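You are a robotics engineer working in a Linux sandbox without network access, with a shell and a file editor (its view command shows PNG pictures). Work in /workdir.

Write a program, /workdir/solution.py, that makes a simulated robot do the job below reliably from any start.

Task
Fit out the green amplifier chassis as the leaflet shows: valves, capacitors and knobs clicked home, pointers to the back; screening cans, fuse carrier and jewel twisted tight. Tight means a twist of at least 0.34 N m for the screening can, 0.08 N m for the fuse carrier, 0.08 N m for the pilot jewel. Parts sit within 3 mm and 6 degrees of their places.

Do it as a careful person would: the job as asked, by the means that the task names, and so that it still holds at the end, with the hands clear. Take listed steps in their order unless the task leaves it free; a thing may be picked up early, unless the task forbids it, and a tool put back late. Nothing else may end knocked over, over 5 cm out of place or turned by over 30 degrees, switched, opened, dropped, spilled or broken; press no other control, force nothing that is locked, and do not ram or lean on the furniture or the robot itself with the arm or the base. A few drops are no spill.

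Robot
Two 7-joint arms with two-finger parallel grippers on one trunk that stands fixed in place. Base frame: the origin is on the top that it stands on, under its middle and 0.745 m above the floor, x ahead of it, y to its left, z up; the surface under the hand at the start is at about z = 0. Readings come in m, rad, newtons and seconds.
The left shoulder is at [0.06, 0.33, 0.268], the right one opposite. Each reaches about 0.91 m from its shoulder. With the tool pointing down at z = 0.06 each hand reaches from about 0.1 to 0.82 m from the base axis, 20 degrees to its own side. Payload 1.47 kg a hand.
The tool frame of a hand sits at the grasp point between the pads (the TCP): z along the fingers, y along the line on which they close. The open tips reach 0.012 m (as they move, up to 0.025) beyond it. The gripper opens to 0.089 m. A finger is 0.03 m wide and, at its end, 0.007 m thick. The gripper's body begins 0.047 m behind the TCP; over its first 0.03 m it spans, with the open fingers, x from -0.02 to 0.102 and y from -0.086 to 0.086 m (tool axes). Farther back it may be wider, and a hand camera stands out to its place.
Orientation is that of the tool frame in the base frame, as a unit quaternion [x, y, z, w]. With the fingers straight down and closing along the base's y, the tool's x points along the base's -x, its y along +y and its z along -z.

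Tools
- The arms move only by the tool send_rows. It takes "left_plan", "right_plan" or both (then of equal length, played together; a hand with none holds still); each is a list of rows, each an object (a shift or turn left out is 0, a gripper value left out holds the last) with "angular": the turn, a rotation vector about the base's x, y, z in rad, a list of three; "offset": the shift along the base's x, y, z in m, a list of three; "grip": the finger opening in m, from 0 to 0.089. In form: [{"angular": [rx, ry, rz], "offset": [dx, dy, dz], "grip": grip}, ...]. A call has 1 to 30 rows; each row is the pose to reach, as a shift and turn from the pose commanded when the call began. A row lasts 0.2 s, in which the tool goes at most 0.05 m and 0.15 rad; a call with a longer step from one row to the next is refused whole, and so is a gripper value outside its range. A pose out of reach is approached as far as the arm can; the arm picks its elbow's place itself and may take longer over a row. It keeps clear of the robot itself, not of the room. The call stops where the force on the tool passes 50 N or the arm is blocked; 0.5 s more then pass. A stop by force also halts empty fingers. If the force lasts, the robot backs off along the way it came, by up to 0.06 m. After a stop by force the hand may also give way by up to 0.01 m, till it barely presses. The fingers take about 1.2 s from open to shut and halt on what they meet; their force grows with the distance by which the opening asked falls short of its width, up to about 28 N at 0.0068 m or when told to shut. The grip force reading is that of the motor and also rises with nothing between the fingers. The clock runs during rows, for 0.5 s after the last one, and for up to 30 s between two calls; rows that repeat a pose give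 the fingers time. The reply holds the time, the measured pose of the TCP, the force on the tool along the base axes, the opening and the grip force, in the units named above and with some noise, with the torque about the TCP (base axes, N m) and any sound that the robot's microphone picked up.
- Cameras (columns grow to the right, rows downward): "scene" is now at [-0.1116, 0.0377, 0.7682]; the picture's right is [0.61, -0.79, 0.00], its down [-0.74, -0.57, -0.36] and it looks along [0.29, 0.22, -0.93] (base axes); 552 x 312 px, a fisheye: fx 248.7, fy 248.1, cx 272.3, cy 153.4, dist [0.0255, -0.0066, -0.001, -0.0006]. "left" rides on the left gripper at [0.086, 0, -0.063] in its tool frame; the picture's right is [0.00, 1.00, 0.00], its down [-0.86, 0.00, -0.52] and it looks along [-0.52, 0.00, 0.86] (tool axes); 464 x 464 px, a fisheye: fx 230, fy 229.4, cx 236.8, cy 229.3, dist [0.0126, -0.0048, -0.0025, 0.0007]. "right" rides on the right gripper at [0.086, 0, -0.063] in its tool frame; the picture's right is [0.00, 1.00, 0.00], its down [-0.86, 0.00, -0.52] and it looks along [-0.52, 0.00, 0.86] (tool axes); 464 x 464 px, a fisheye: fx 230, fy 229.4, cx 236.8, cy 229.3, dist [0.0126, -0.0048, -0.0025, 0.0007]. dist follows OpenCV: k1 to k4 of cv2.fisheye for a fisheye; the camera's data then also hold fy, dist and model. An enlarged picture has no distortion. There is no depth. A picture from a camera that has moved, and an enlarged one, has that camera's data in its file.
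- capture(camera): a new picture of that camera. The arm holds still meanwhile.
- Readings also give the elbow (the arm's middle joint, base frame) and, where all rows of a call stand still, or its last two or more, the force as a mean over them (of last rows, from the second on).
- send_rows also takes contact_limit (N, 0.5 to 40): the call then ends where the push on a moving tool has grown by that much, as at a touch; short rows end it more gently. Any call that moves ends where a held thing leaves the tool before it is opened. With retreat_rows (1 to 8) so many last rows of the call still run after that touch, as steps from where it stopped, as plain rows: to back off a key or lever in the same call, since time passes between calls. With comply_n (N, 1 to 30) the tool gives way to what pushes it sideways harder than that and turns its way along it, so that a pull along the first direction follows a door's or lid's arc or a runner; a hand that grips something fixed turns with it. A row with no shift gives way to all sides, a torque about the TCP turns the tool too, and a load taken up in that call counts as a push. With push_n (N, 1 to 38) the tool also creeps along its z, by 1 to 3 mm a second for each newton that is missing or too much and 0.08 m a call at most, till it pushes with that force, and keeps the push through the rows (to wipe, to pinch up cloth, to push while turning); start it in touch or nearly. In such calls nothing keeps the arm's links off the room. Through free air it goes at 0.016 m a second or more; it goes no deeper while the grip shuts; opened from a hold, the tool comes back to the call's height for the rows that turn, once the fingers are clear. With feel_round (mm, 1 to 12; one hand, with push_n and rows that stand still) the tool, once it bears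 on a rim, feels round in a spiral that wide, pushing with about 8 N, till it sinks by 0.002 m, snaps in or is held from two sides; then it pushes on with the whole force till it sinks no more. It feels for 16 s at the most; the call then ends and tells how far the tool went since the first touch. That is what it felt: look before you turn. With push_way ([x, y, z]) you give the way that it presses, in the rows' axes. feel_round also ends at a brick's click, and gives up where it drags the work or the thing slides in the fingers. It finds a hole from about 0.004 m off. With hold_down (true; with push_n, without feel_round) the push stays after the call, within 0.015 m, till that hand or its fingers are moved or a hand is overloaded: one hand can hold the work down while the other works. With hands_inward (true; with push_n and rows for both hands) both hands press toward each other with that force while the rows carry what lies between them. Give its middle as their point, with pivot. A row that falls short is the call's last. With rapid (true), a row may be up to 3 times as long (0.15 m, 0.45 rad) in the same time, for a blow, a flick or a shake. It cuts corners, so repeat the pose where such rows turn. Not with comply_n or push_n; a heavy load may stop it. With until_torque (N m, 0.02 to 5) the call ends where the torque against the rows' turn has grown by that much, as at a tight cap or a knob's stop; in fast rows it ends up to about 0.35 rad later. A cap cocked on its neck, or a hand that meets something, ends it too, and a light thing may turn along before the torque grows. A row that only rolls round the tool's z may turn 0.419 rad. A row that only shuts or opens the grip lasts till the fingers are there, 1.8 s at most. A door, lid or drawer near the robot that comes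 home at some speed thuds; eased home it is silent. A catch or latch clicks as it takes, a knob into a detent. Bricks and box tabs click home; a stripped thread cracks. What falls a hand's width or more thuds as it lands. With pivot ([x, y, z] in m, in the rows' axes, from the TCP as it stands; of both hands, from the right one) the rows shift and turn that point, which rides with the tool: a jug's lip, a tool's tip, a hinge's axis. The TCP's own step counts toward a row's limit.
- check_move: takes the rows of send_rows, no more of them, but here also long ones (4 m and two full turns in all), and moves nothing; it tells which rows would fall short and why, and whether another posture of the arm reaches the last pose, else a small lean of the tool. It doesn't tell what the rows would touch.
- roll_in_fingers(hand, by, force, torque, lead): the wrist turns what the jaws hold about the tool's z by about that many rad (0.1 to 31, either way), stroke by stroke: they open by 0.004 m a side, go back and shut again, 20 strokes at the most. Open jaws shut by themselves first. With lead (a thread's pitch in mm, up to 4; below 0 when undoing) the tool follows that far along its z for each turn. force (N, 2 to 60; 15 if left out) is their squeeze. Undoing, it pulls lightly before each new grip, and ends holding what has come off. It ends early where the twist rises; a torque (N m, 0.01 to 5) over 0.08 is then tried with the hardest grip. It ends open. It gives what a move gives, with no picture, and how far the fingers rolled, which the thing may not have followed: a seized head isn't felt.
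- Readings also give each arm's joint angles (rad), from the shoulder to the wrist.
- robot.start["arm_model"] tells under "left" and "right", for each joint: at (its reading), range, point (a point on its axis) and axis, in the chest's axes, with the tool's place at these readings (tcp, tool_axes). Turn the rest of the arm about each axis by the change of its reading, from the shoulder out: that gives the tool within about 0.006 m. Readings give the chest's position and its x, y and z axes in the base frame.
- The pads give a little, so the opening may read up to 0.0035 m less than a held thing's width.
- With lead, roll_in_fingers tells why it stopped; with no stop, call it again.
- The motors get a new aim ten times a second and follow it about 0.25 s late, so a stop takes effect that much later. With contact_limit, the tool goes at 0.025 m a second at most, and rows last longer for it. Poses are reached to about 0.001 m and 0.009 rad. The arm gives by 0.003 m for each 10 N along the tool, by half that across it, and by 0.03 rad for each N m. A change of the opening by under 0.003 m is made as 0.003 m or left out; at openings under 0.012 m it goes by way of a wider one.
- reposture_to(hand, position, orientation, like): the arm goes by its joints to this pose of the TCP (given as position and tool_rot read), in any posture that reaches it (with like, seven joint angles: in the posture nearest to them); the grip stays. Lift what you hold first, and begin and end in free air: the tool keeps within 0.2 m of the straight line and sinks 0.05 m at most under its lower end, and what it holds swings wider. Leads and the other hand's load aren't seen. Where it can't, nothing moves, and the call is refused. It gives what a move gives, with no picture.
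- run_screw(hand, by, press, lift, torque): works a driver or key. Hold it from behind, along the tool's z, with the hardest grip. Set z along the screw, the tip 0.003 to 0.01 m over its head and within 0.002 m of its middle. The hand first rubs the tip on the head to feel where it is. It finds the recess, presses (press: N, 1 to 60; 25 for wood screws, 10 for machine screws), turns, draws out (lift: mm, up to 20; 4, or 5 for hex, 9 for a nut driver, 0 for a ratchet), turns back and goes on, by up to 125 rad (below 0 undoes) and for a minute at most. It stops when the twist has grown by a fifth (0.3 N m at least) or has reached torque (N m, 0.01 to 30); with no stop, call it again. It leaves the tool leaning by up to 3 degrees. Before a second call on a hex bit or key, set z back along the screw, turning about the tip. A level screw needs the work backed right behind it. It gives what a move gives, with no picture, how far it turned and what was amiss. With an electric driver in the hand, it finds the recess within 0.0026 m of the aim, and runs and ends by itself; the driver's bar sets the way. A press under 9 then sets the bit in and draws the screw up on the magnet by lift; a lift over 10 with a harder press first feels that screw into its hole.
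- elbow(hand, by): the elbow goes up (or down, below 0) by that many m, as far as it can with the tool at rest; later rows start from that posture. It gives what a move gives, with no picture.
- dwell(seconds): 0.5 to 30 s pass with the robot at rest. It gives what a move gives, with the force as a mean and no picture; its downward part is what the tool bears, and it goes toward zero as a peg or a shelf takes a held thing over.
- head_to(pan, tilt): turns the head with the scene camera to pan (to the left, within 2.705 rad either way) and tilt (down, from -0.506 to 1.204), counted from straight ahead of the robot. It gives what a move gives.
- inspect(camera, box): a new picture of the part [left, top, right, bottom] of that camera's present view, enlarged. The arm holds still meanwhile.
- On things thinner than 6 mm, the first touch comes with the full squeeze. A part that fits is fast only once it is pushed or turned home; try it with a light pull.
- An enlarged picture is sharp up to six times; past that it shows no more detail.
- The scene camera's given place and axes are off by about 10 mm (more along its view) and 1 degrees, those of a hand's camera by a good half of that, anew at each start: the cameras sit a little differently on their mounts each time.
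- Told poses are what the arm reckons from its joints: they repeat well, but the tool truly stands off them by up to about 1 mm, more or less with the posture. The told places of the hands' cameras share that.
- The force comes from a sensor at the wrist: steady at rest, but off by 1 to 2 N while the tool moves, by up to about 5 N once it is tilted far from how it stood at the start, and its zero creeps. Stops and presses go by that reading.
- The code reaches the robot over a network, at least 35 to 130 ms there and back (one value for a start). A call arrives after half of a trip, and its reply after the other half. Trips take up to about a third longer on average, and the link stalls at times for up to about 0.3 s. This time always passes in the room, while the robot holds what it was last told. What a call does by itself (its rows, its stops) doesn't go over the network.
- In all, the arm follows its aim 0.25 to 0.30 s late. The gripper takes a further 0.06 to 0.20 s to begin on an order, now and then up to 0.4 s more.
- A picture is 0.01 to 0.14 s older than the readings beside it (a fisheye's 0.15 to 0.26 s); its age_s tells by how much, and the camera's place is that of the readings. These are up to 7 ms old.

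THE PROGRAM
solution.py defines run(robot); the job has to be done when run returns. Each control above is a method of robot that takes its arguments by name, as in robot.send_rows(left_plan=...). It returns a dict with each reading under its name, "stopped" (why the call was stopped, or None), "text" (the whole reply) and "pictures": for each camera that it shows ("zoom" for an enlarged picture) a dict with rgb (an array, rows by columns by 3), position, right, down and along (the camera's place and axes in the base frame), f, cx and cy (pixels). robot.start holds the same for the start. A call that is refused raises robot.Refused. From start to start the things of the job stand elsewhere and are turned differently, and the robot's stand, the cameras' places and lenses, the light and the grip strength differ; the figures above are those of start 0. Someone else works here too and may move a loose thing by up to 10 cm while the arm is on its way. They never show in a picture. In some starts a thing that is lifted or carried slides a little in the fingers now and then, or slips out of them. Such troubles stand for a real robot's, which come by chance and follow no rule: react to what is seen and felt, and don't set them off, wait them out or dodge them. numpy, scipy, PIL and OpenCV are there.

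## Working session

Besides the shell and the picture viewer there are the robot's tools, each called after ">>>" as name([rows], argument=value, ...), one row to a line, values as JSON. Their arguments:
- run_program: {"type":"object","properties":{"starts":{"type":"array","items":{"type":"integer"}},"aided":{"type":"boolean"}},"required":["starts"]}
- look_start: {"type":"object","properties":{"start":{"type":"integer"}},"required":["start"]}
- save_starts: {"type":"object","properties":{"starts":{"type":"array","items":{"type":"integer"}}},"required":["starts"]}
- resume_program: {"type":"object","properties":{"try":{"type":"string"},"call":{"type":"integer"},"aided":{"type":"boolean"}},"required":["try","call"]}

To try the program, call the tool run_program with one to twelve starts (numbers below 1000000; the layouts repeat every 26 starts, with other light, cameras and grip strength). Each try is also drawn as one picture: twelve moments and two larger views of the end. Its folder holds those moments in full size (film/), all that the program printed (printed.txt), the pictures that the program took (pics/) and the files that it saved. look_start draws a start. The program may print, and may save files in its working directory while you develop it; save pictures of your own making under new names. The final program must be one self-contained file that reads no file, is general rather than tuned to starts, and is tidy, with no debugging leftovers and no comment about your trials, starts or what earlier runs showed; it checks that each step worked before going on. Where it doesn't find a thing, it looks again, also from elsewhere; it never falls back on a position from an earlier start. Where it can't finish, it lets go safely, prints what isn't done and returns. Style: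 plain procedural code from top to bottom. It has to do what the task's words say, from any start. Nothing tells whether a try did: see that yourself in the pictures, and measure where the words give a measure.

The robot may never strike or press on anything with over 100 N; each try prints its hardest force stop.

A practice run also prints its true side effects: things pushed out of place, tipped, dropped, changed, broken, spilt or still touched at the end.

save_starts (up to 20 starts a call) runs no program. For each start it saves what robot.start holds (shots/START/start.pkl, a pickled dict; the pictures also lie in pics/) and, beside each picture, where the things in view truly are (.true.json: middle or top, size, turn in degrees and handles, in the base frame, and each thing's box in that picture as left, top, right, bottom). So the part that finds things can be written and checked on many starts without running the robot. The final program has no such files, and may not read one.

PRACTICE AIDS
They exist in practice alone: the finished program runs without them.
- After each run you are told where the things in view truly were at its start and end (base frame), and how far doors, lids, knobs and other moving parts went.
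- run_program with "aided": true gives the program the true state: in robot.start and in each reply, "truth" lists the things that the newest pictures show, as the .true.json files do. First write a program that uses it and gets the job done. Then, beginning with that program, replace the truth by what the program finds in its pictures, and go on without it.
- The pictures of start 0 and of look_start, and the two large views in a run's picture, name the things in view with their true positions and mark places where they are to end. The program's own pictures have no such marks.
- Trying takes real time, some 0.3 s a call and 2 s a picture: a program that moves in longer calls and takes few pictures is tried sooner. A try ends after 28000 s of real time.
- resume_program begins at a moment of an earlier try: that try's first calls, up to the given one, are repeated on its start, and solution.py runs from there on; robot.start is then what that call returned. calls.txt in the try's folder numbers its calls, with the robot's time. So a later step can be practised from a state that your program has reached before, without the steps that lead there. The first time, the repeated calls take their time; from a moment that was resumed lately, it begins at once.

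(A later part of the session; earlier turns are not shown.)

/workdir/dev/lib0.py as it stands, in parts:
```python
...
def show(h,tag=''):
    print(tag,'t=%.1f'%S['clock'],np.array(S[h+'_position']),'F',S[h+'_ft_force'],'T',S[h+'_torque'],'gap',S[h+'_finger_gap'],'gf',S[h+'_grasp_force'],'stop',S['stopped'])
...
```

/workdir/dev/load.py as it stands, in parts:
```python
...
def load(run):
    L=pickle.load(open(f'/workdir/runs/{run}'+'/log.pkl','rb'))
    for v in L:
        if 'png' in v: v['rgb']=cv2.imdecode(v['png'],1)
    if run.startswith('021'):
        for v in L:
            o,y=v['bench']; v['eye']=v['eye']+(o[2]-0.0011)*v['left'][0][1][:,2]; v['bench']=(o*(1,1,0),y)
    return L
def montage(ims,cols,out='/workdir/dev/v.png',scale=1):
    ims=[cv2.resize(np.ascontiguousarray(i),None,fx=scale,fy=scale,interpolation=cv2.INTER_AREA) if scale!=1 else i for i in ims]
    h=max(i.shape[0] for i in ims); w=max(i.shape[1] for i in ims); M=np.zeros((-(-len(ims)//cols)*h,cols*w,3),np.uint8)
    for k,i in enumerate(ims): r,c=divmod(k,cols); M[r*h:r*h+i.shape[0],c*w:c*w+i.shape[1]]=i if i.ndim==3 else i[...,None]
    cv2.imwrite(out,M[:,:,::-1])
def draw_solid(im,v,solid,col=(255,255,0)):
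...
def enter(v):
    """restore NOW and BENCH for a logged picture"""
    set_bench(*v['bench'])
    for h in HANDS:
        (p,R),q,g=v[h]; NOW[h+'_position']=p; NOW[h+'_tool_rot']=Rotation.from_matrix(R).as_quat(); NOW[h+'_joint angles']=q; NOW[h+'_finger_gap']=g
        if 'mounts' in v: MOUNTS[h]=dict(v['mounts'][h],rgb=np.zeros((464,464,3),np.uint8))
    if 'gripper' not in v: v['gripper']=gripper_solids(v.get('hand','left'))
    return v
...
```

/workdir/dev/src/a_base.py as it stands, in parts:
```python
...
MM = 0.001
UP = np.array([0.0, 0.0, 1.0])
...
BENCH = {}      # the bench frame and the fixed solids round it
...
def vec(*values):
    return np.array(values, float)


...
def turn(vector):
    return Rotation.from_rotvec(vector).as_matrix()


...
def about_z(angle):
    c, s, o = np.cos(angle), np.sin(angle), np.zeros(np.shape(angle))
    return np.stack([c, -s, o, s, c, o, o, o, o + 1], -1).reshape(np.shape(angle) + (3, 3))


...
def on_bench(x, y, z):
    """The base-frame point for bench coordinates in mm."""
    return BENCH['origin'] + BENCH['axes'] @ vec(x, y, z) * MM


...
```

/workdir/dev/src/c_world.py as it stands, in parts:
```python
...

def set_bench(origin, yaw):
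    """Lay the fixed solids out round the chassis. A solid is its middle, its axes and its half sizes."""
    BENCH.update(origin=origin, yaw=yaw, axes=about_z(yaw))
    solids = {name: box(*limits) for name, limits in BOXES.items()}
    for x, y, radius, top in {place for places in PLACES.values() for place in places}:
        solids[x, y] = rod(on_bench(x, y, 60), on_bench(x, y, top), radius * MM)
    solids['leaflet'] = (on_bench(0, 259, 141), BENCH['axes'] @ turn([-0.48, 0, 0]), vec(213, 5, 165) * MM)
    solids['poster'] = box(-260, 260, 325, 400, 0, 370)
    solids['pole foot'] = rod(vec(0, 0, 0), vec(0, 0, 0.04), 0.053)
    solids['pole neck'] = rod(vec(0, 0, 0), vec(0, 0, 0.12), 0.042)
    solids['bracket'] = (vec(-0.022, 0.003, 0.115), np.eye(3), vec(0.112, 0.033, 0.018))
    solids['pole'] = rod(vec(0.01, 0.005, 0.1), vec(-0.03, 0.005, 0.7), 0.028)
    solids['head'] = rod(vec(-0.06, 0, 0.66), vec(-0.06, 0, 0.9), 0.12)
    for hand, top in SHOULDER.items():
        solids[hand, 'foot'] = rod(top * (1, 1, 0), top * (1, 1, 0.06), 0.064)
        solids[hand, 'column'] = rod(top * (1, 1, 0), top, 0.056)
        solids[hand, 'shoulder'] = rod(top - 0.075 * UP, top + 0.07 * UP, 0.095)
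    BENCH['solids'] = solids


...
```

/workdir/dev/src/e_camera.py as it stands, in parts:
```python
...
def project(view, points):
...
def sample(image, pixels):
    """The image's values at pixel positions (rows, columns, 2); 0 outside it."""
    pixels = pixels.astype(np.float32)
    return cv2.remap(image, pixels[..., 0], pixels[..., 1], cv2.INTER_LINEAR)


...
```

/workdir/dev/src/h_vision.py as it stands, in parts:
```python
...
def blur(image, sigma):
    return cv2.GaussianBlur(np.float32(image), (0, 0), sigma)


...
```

View /workdir/dev/v.png

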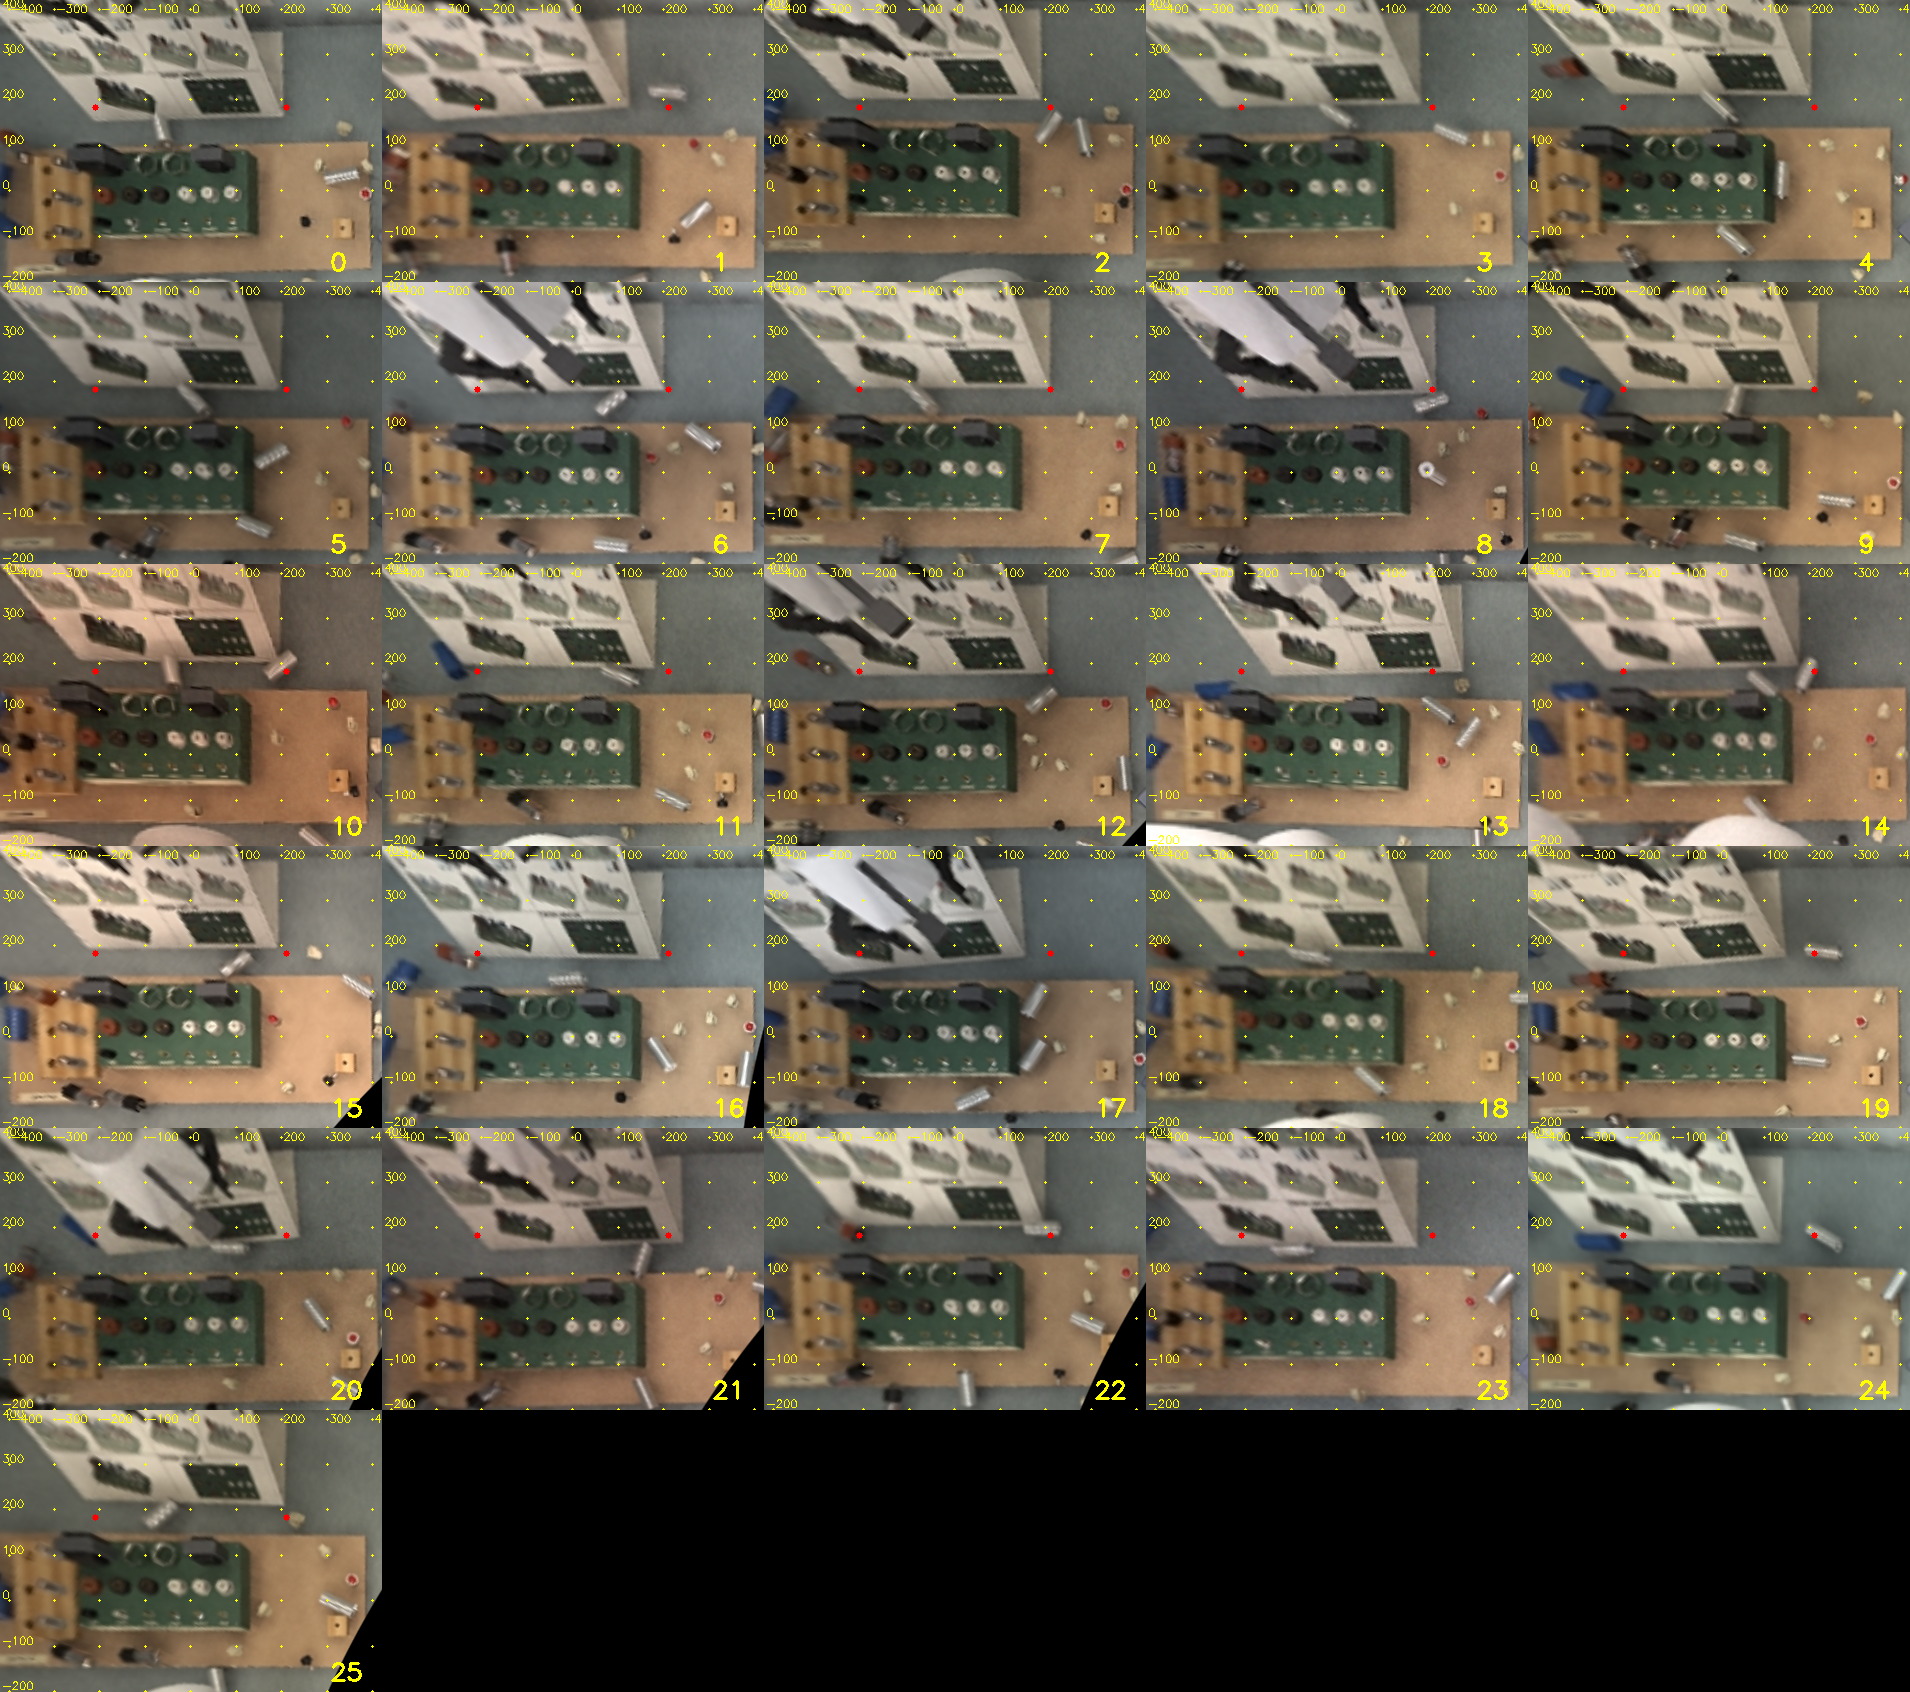

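```bash
cd /workdir; python3 - <<'E'
p='dev/src/c_world.py'; s=open(p).read()
s=s.replace("""    solids['leaflet'] = (on_bench(0, 259, 141), BENCH['axes'] @ turn([-0.48, 0, 0]), vec(213, 5, 165) * MM)
""","""    solids['leaflet'] = leaflet(0, -30, 0, 100)
""")
s=s.replace("""def set_bench(origin, yaw):""","""def leaflet(x, y, yaw, doubt):
    \"\"\"The leaning leaflet, shifted and turned from its usual stand, and widened by the doubt in that.\"\"\"
    axes = about_z(BENCH['yaw'] + yaw) @ turn([-0.48, 0, 0])
    return on_bench(x, 183 + y, 0) + axes @ vec(0, 0, 150) * MM, axes, vec(210 + doubt, 2, 165) * MM


def set_bench(origin, yaw):""")
open(p,'w').write(s)
p='dev/src/f_bench.py'; s=open(p).read()
s=s.rstrip('\n')+'''


def find_leaflet(views):
    """Place the leaflet by the step in brightness along its foot and its sides. False if it does not show."""
    def contrast(stands, edge, inward):
        solids = [leaflet(*stand, 0) for stand in stands]
        middles, axes, steps = np.array([s[0] for s in solids]), np.array([s[1] for s in solids]), []
        for view in views:
            inner, outer = (sample(blur(view['rgb'][..., 0], 0.7), project(
                view, middles[:, None] + (edge + side * inward) @ axes.transpose(0, 2, 1) * MM)) for side in (4, -4))
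            steps.append(np.log((inner + 8) / (outer + 8)).clip(-0.1, 0.4) * (outer > 35) * (inner > 35))
        scores = np.max(steps, 0).mean(1) + np.mean(steps, (0, 2))
        return stands[scores.argmax()], scores.max()

    foot = np.array([(x, 0, -150) for x in range(-120, 121, 6)])
    sides = np.array([(x, 0, z) for x in (-210, 210) for z in range(-145, 0, 6)])
    (_, y, yaw), found = contrast([(0, y, yaw) for y in range(-40, 41) for yaw in np.arange(-20, 21) * 0.008], foot, UP)
    stand, seen = contrast([(x, y + x * np.tan(yaw), yaw) for x in range(-130, 131)], sides, -sides * (1 / 210, 0, 0))
    if DEBUG: print('leaflet', stand, found, seen)
    if min(found, seen) > 0.25:
        BENCH['solids']['leaflet'] = leaflet(*stand, 3)
    return min(found, seen) > 0.25


'''
open(p,'w').write(s)
E
cat > dev/t5.py <<'E'
exec(open('/workdir/dev/load.py').read()); DEBUG=True
ims=[]
for s in (0,4,6,14,21,24,11,2):
    L=load('021_start%d'%s); W=[enter(v) for v in L if v['tag']=='wide']
    find_leaflet([W[3],W[4]])
    for k in (3,4):
        v=W[k]; im=v['rgb'].copy(); draw_solid(im,v,BENCH['solids']['leaflet']); ims.append(im)
montage(ims,4)
E
python3 dev/t5.py
```

```text
leaflet (-2, np.float64(0.0), np.float64(0.0)) 0.60441697 0.62803304
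leaflet (15, np.float64(10.879997439934462), np.float64(-0.008)) 0.6694963 0.62617826
leaflet (-6, np.float64(11.951998975973785), np.float64(0.008)) 0.7417444 0.6331085
leaflet (-45, np.float64(-11.0), np.float64(0.0)) 0.58881855 0.666464
leaflet (22, np.float64(4.176003754762789), np.float64(0.008)) 0.4784289 0.583964
leaflet (-78, np.float64(-6.375986687659204), np.float64(-0.008)) 0.6105238 0.6298374
leaflet (-24, np.float64(2.576110617486339), np.float64(-0.024)) 0.70315164 0.62069786
leaflet (-13, np.float64(-11.104002218723465), np.float64(0.008)) 0.69568384 0.66013134
```

View /workdir/dev/v.png

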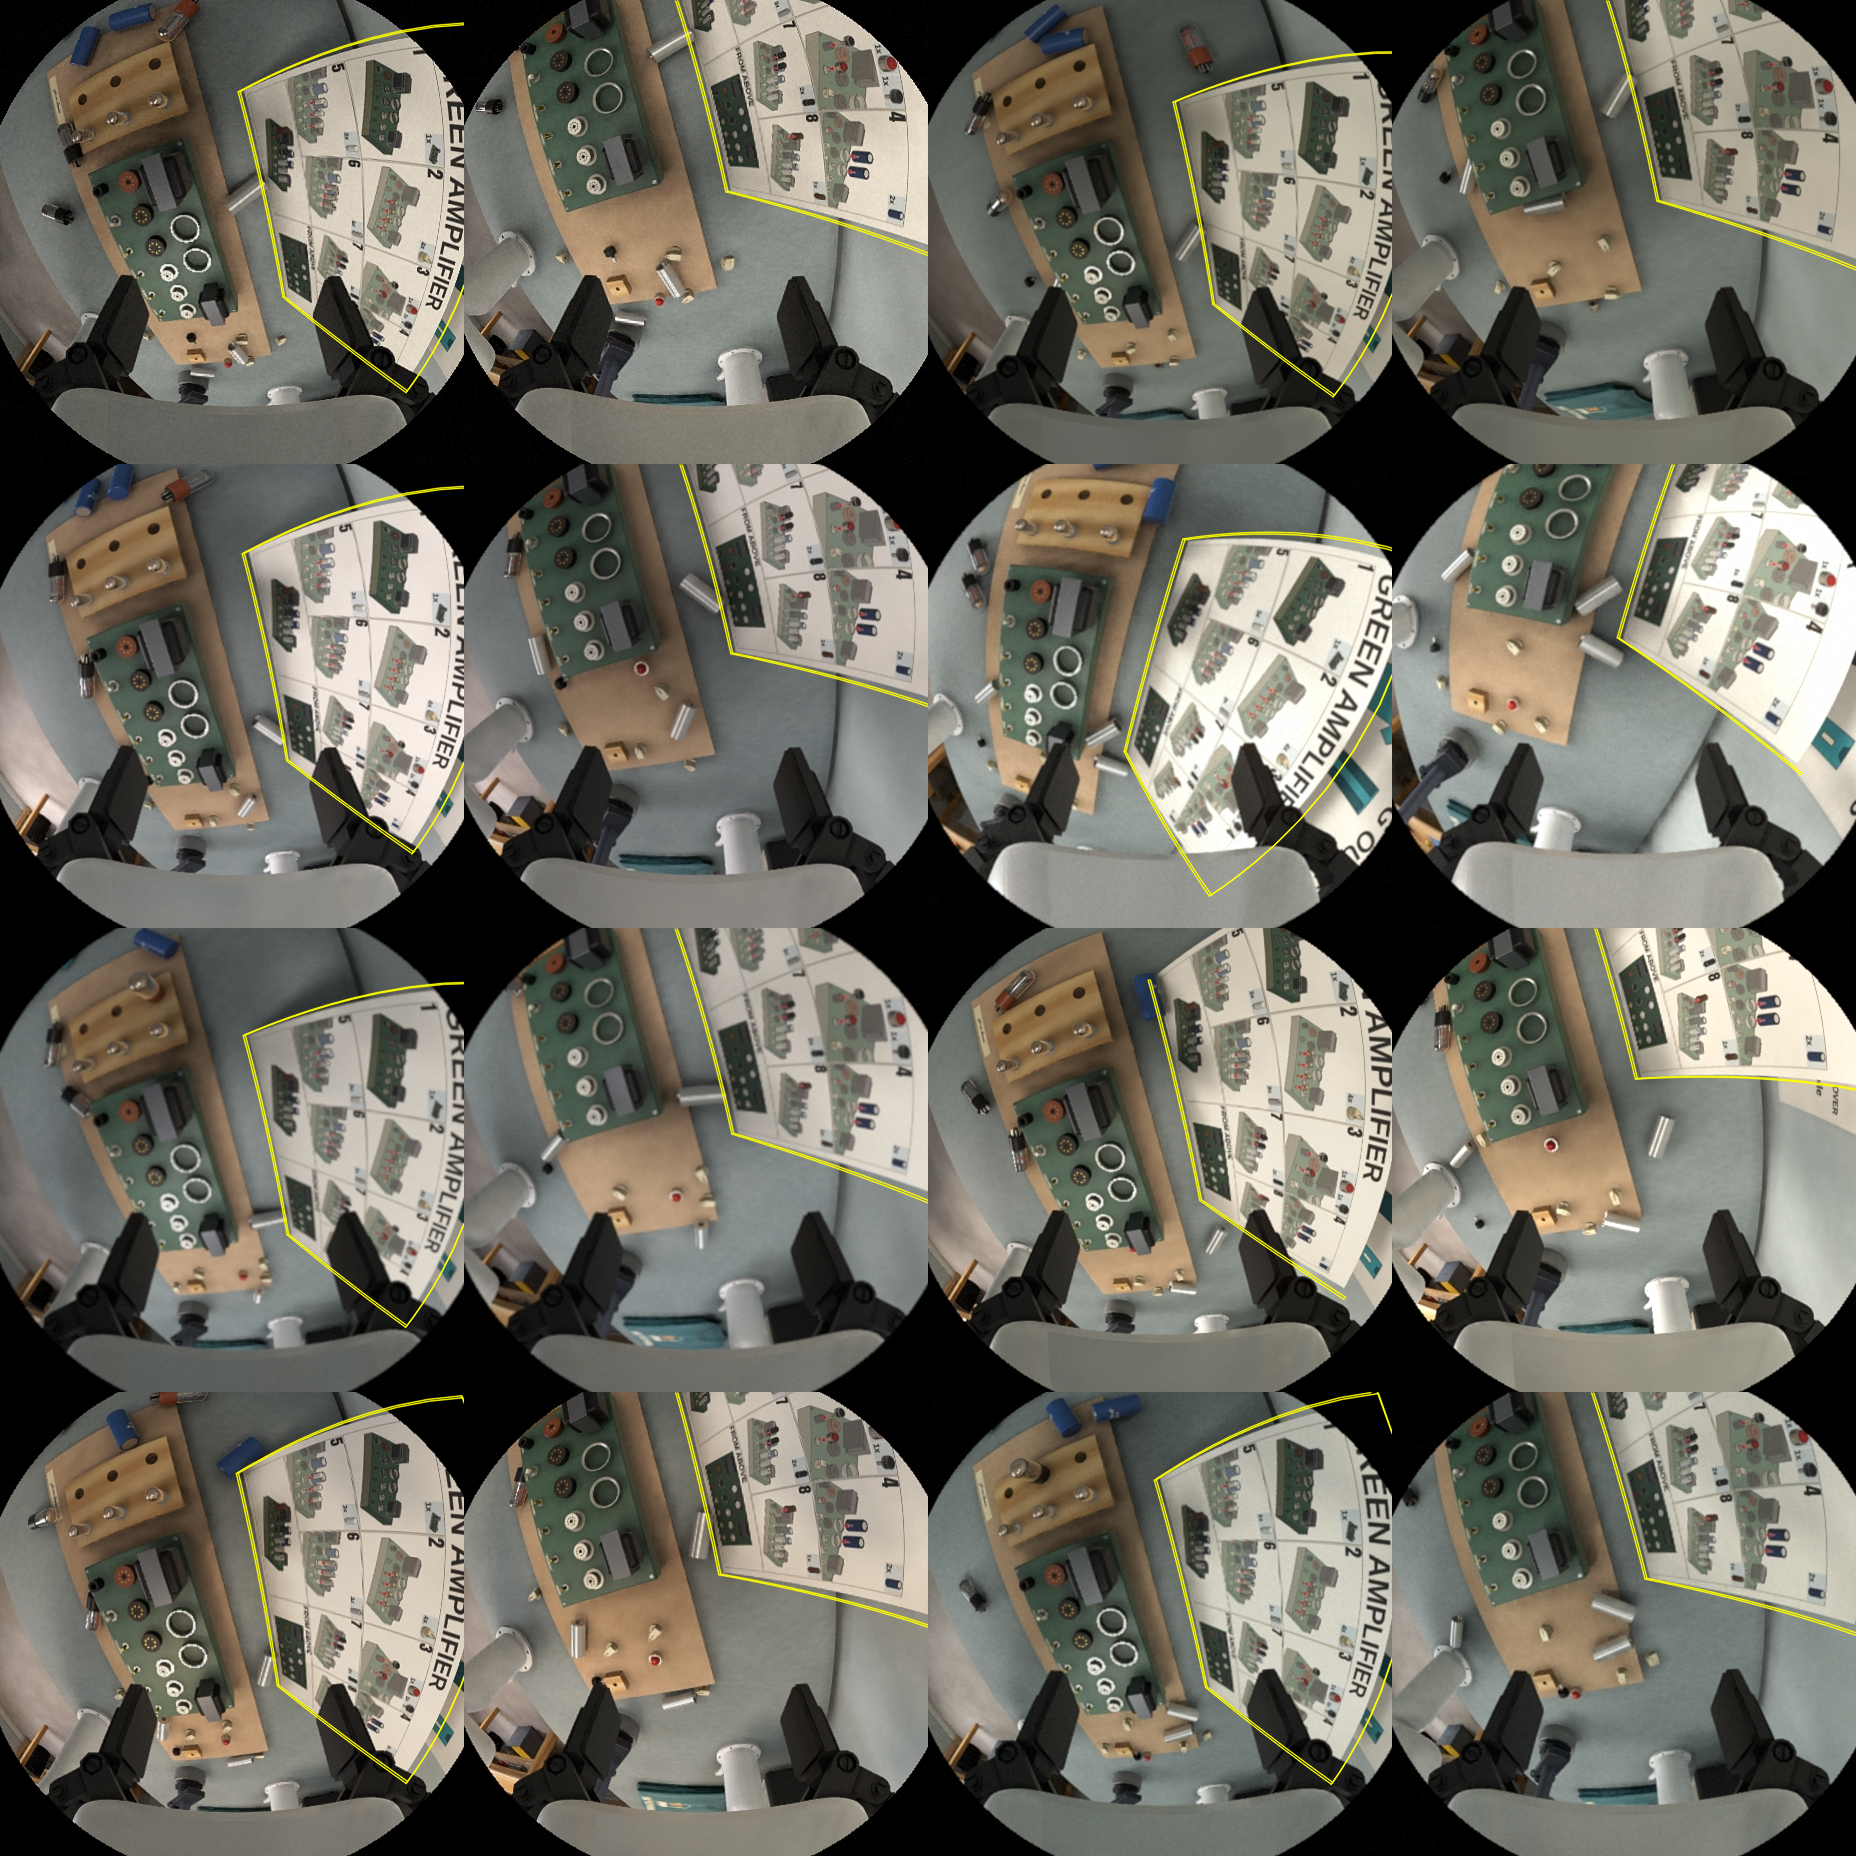

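```bash
cd /workdir; cat > dev/t5.py <<'E'
exec(open('/workdir/dev/load.py').read()); DEBUG=False
from scipy.optimize import minimize
for s in (0,6,14,21,24,11,2):
    L=load('021_start%d'%s); W=[enter(v) for v in L if v['tag']=='wide']
    find_leaflet([W[3],W[4]]); m,ax,h=BENCH['solids']['leaflet']; o=m-ax[:,2]*0.15; B=[blur(v['rgb'][...,0],0.7) for v in W]
    def sc(x):
        A=ax@turn([x[0]*0.01,0,x[4]*0.01]); oo=o+ax[:,0]*x[1]*MM+BENCH['axes'][:,1]*x[2]*MM; w=210+x[3]
        P=np.array([(sx*w,0,z) for sx in(-1,1) for z in range(5,280,5)]+[(xx,0,0) for xx in range(-200,200,5)]); N=np.array([(-sx,0,0) for sx in(-1,1) for z in range(5,280,5)]+[(0,0,1) for xx in range(-200,200,5)])
        t=0
        for k in (1,3,4,6):
            for d in (1.5,3):
                a,b=(sample(B[k],project(W[k],(oo+(P+d*sd*N)@A.T*MM)[None])) for sd in (1,-1)); t+=(np.log((a+8)/(b+8)).clip(-0.1,0.4)*(b>35)*(a>35)).mean()
        return -t
    r=min((minimize(sc,[x0,0,0,0,0],method='Powell') for x0 in (0,-4,-8)),key=lambda r:r.fun); print(s,r.x.round(1),round(r.fun,2),round(sc(np.zeros(5)),2))
E
python3 dev/t5.py
```

```text
0 [-2.9  0.4 -0.5  0.   0. ] -1.2 -1.08
6 [-3.5 -0.7 -0.2  0.5 -0.7] -1.36 -1.16
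14 [-3.6  2.5  0.7  0.8 -0.2] -1.3 -1.04
21 [-3.2  1.  -0.2  0.2  0.5] -1.09 -0.97
24 [-4.1  1.5 -0.1  1.5  0.3] -1.13 -1.02
11 [-3.6 -2.1 -0.4  0.  -0.5] -1.31 -0.96
2 [-3.4  0.   0.   0.6 -0.5] -1.39 -1.18
```

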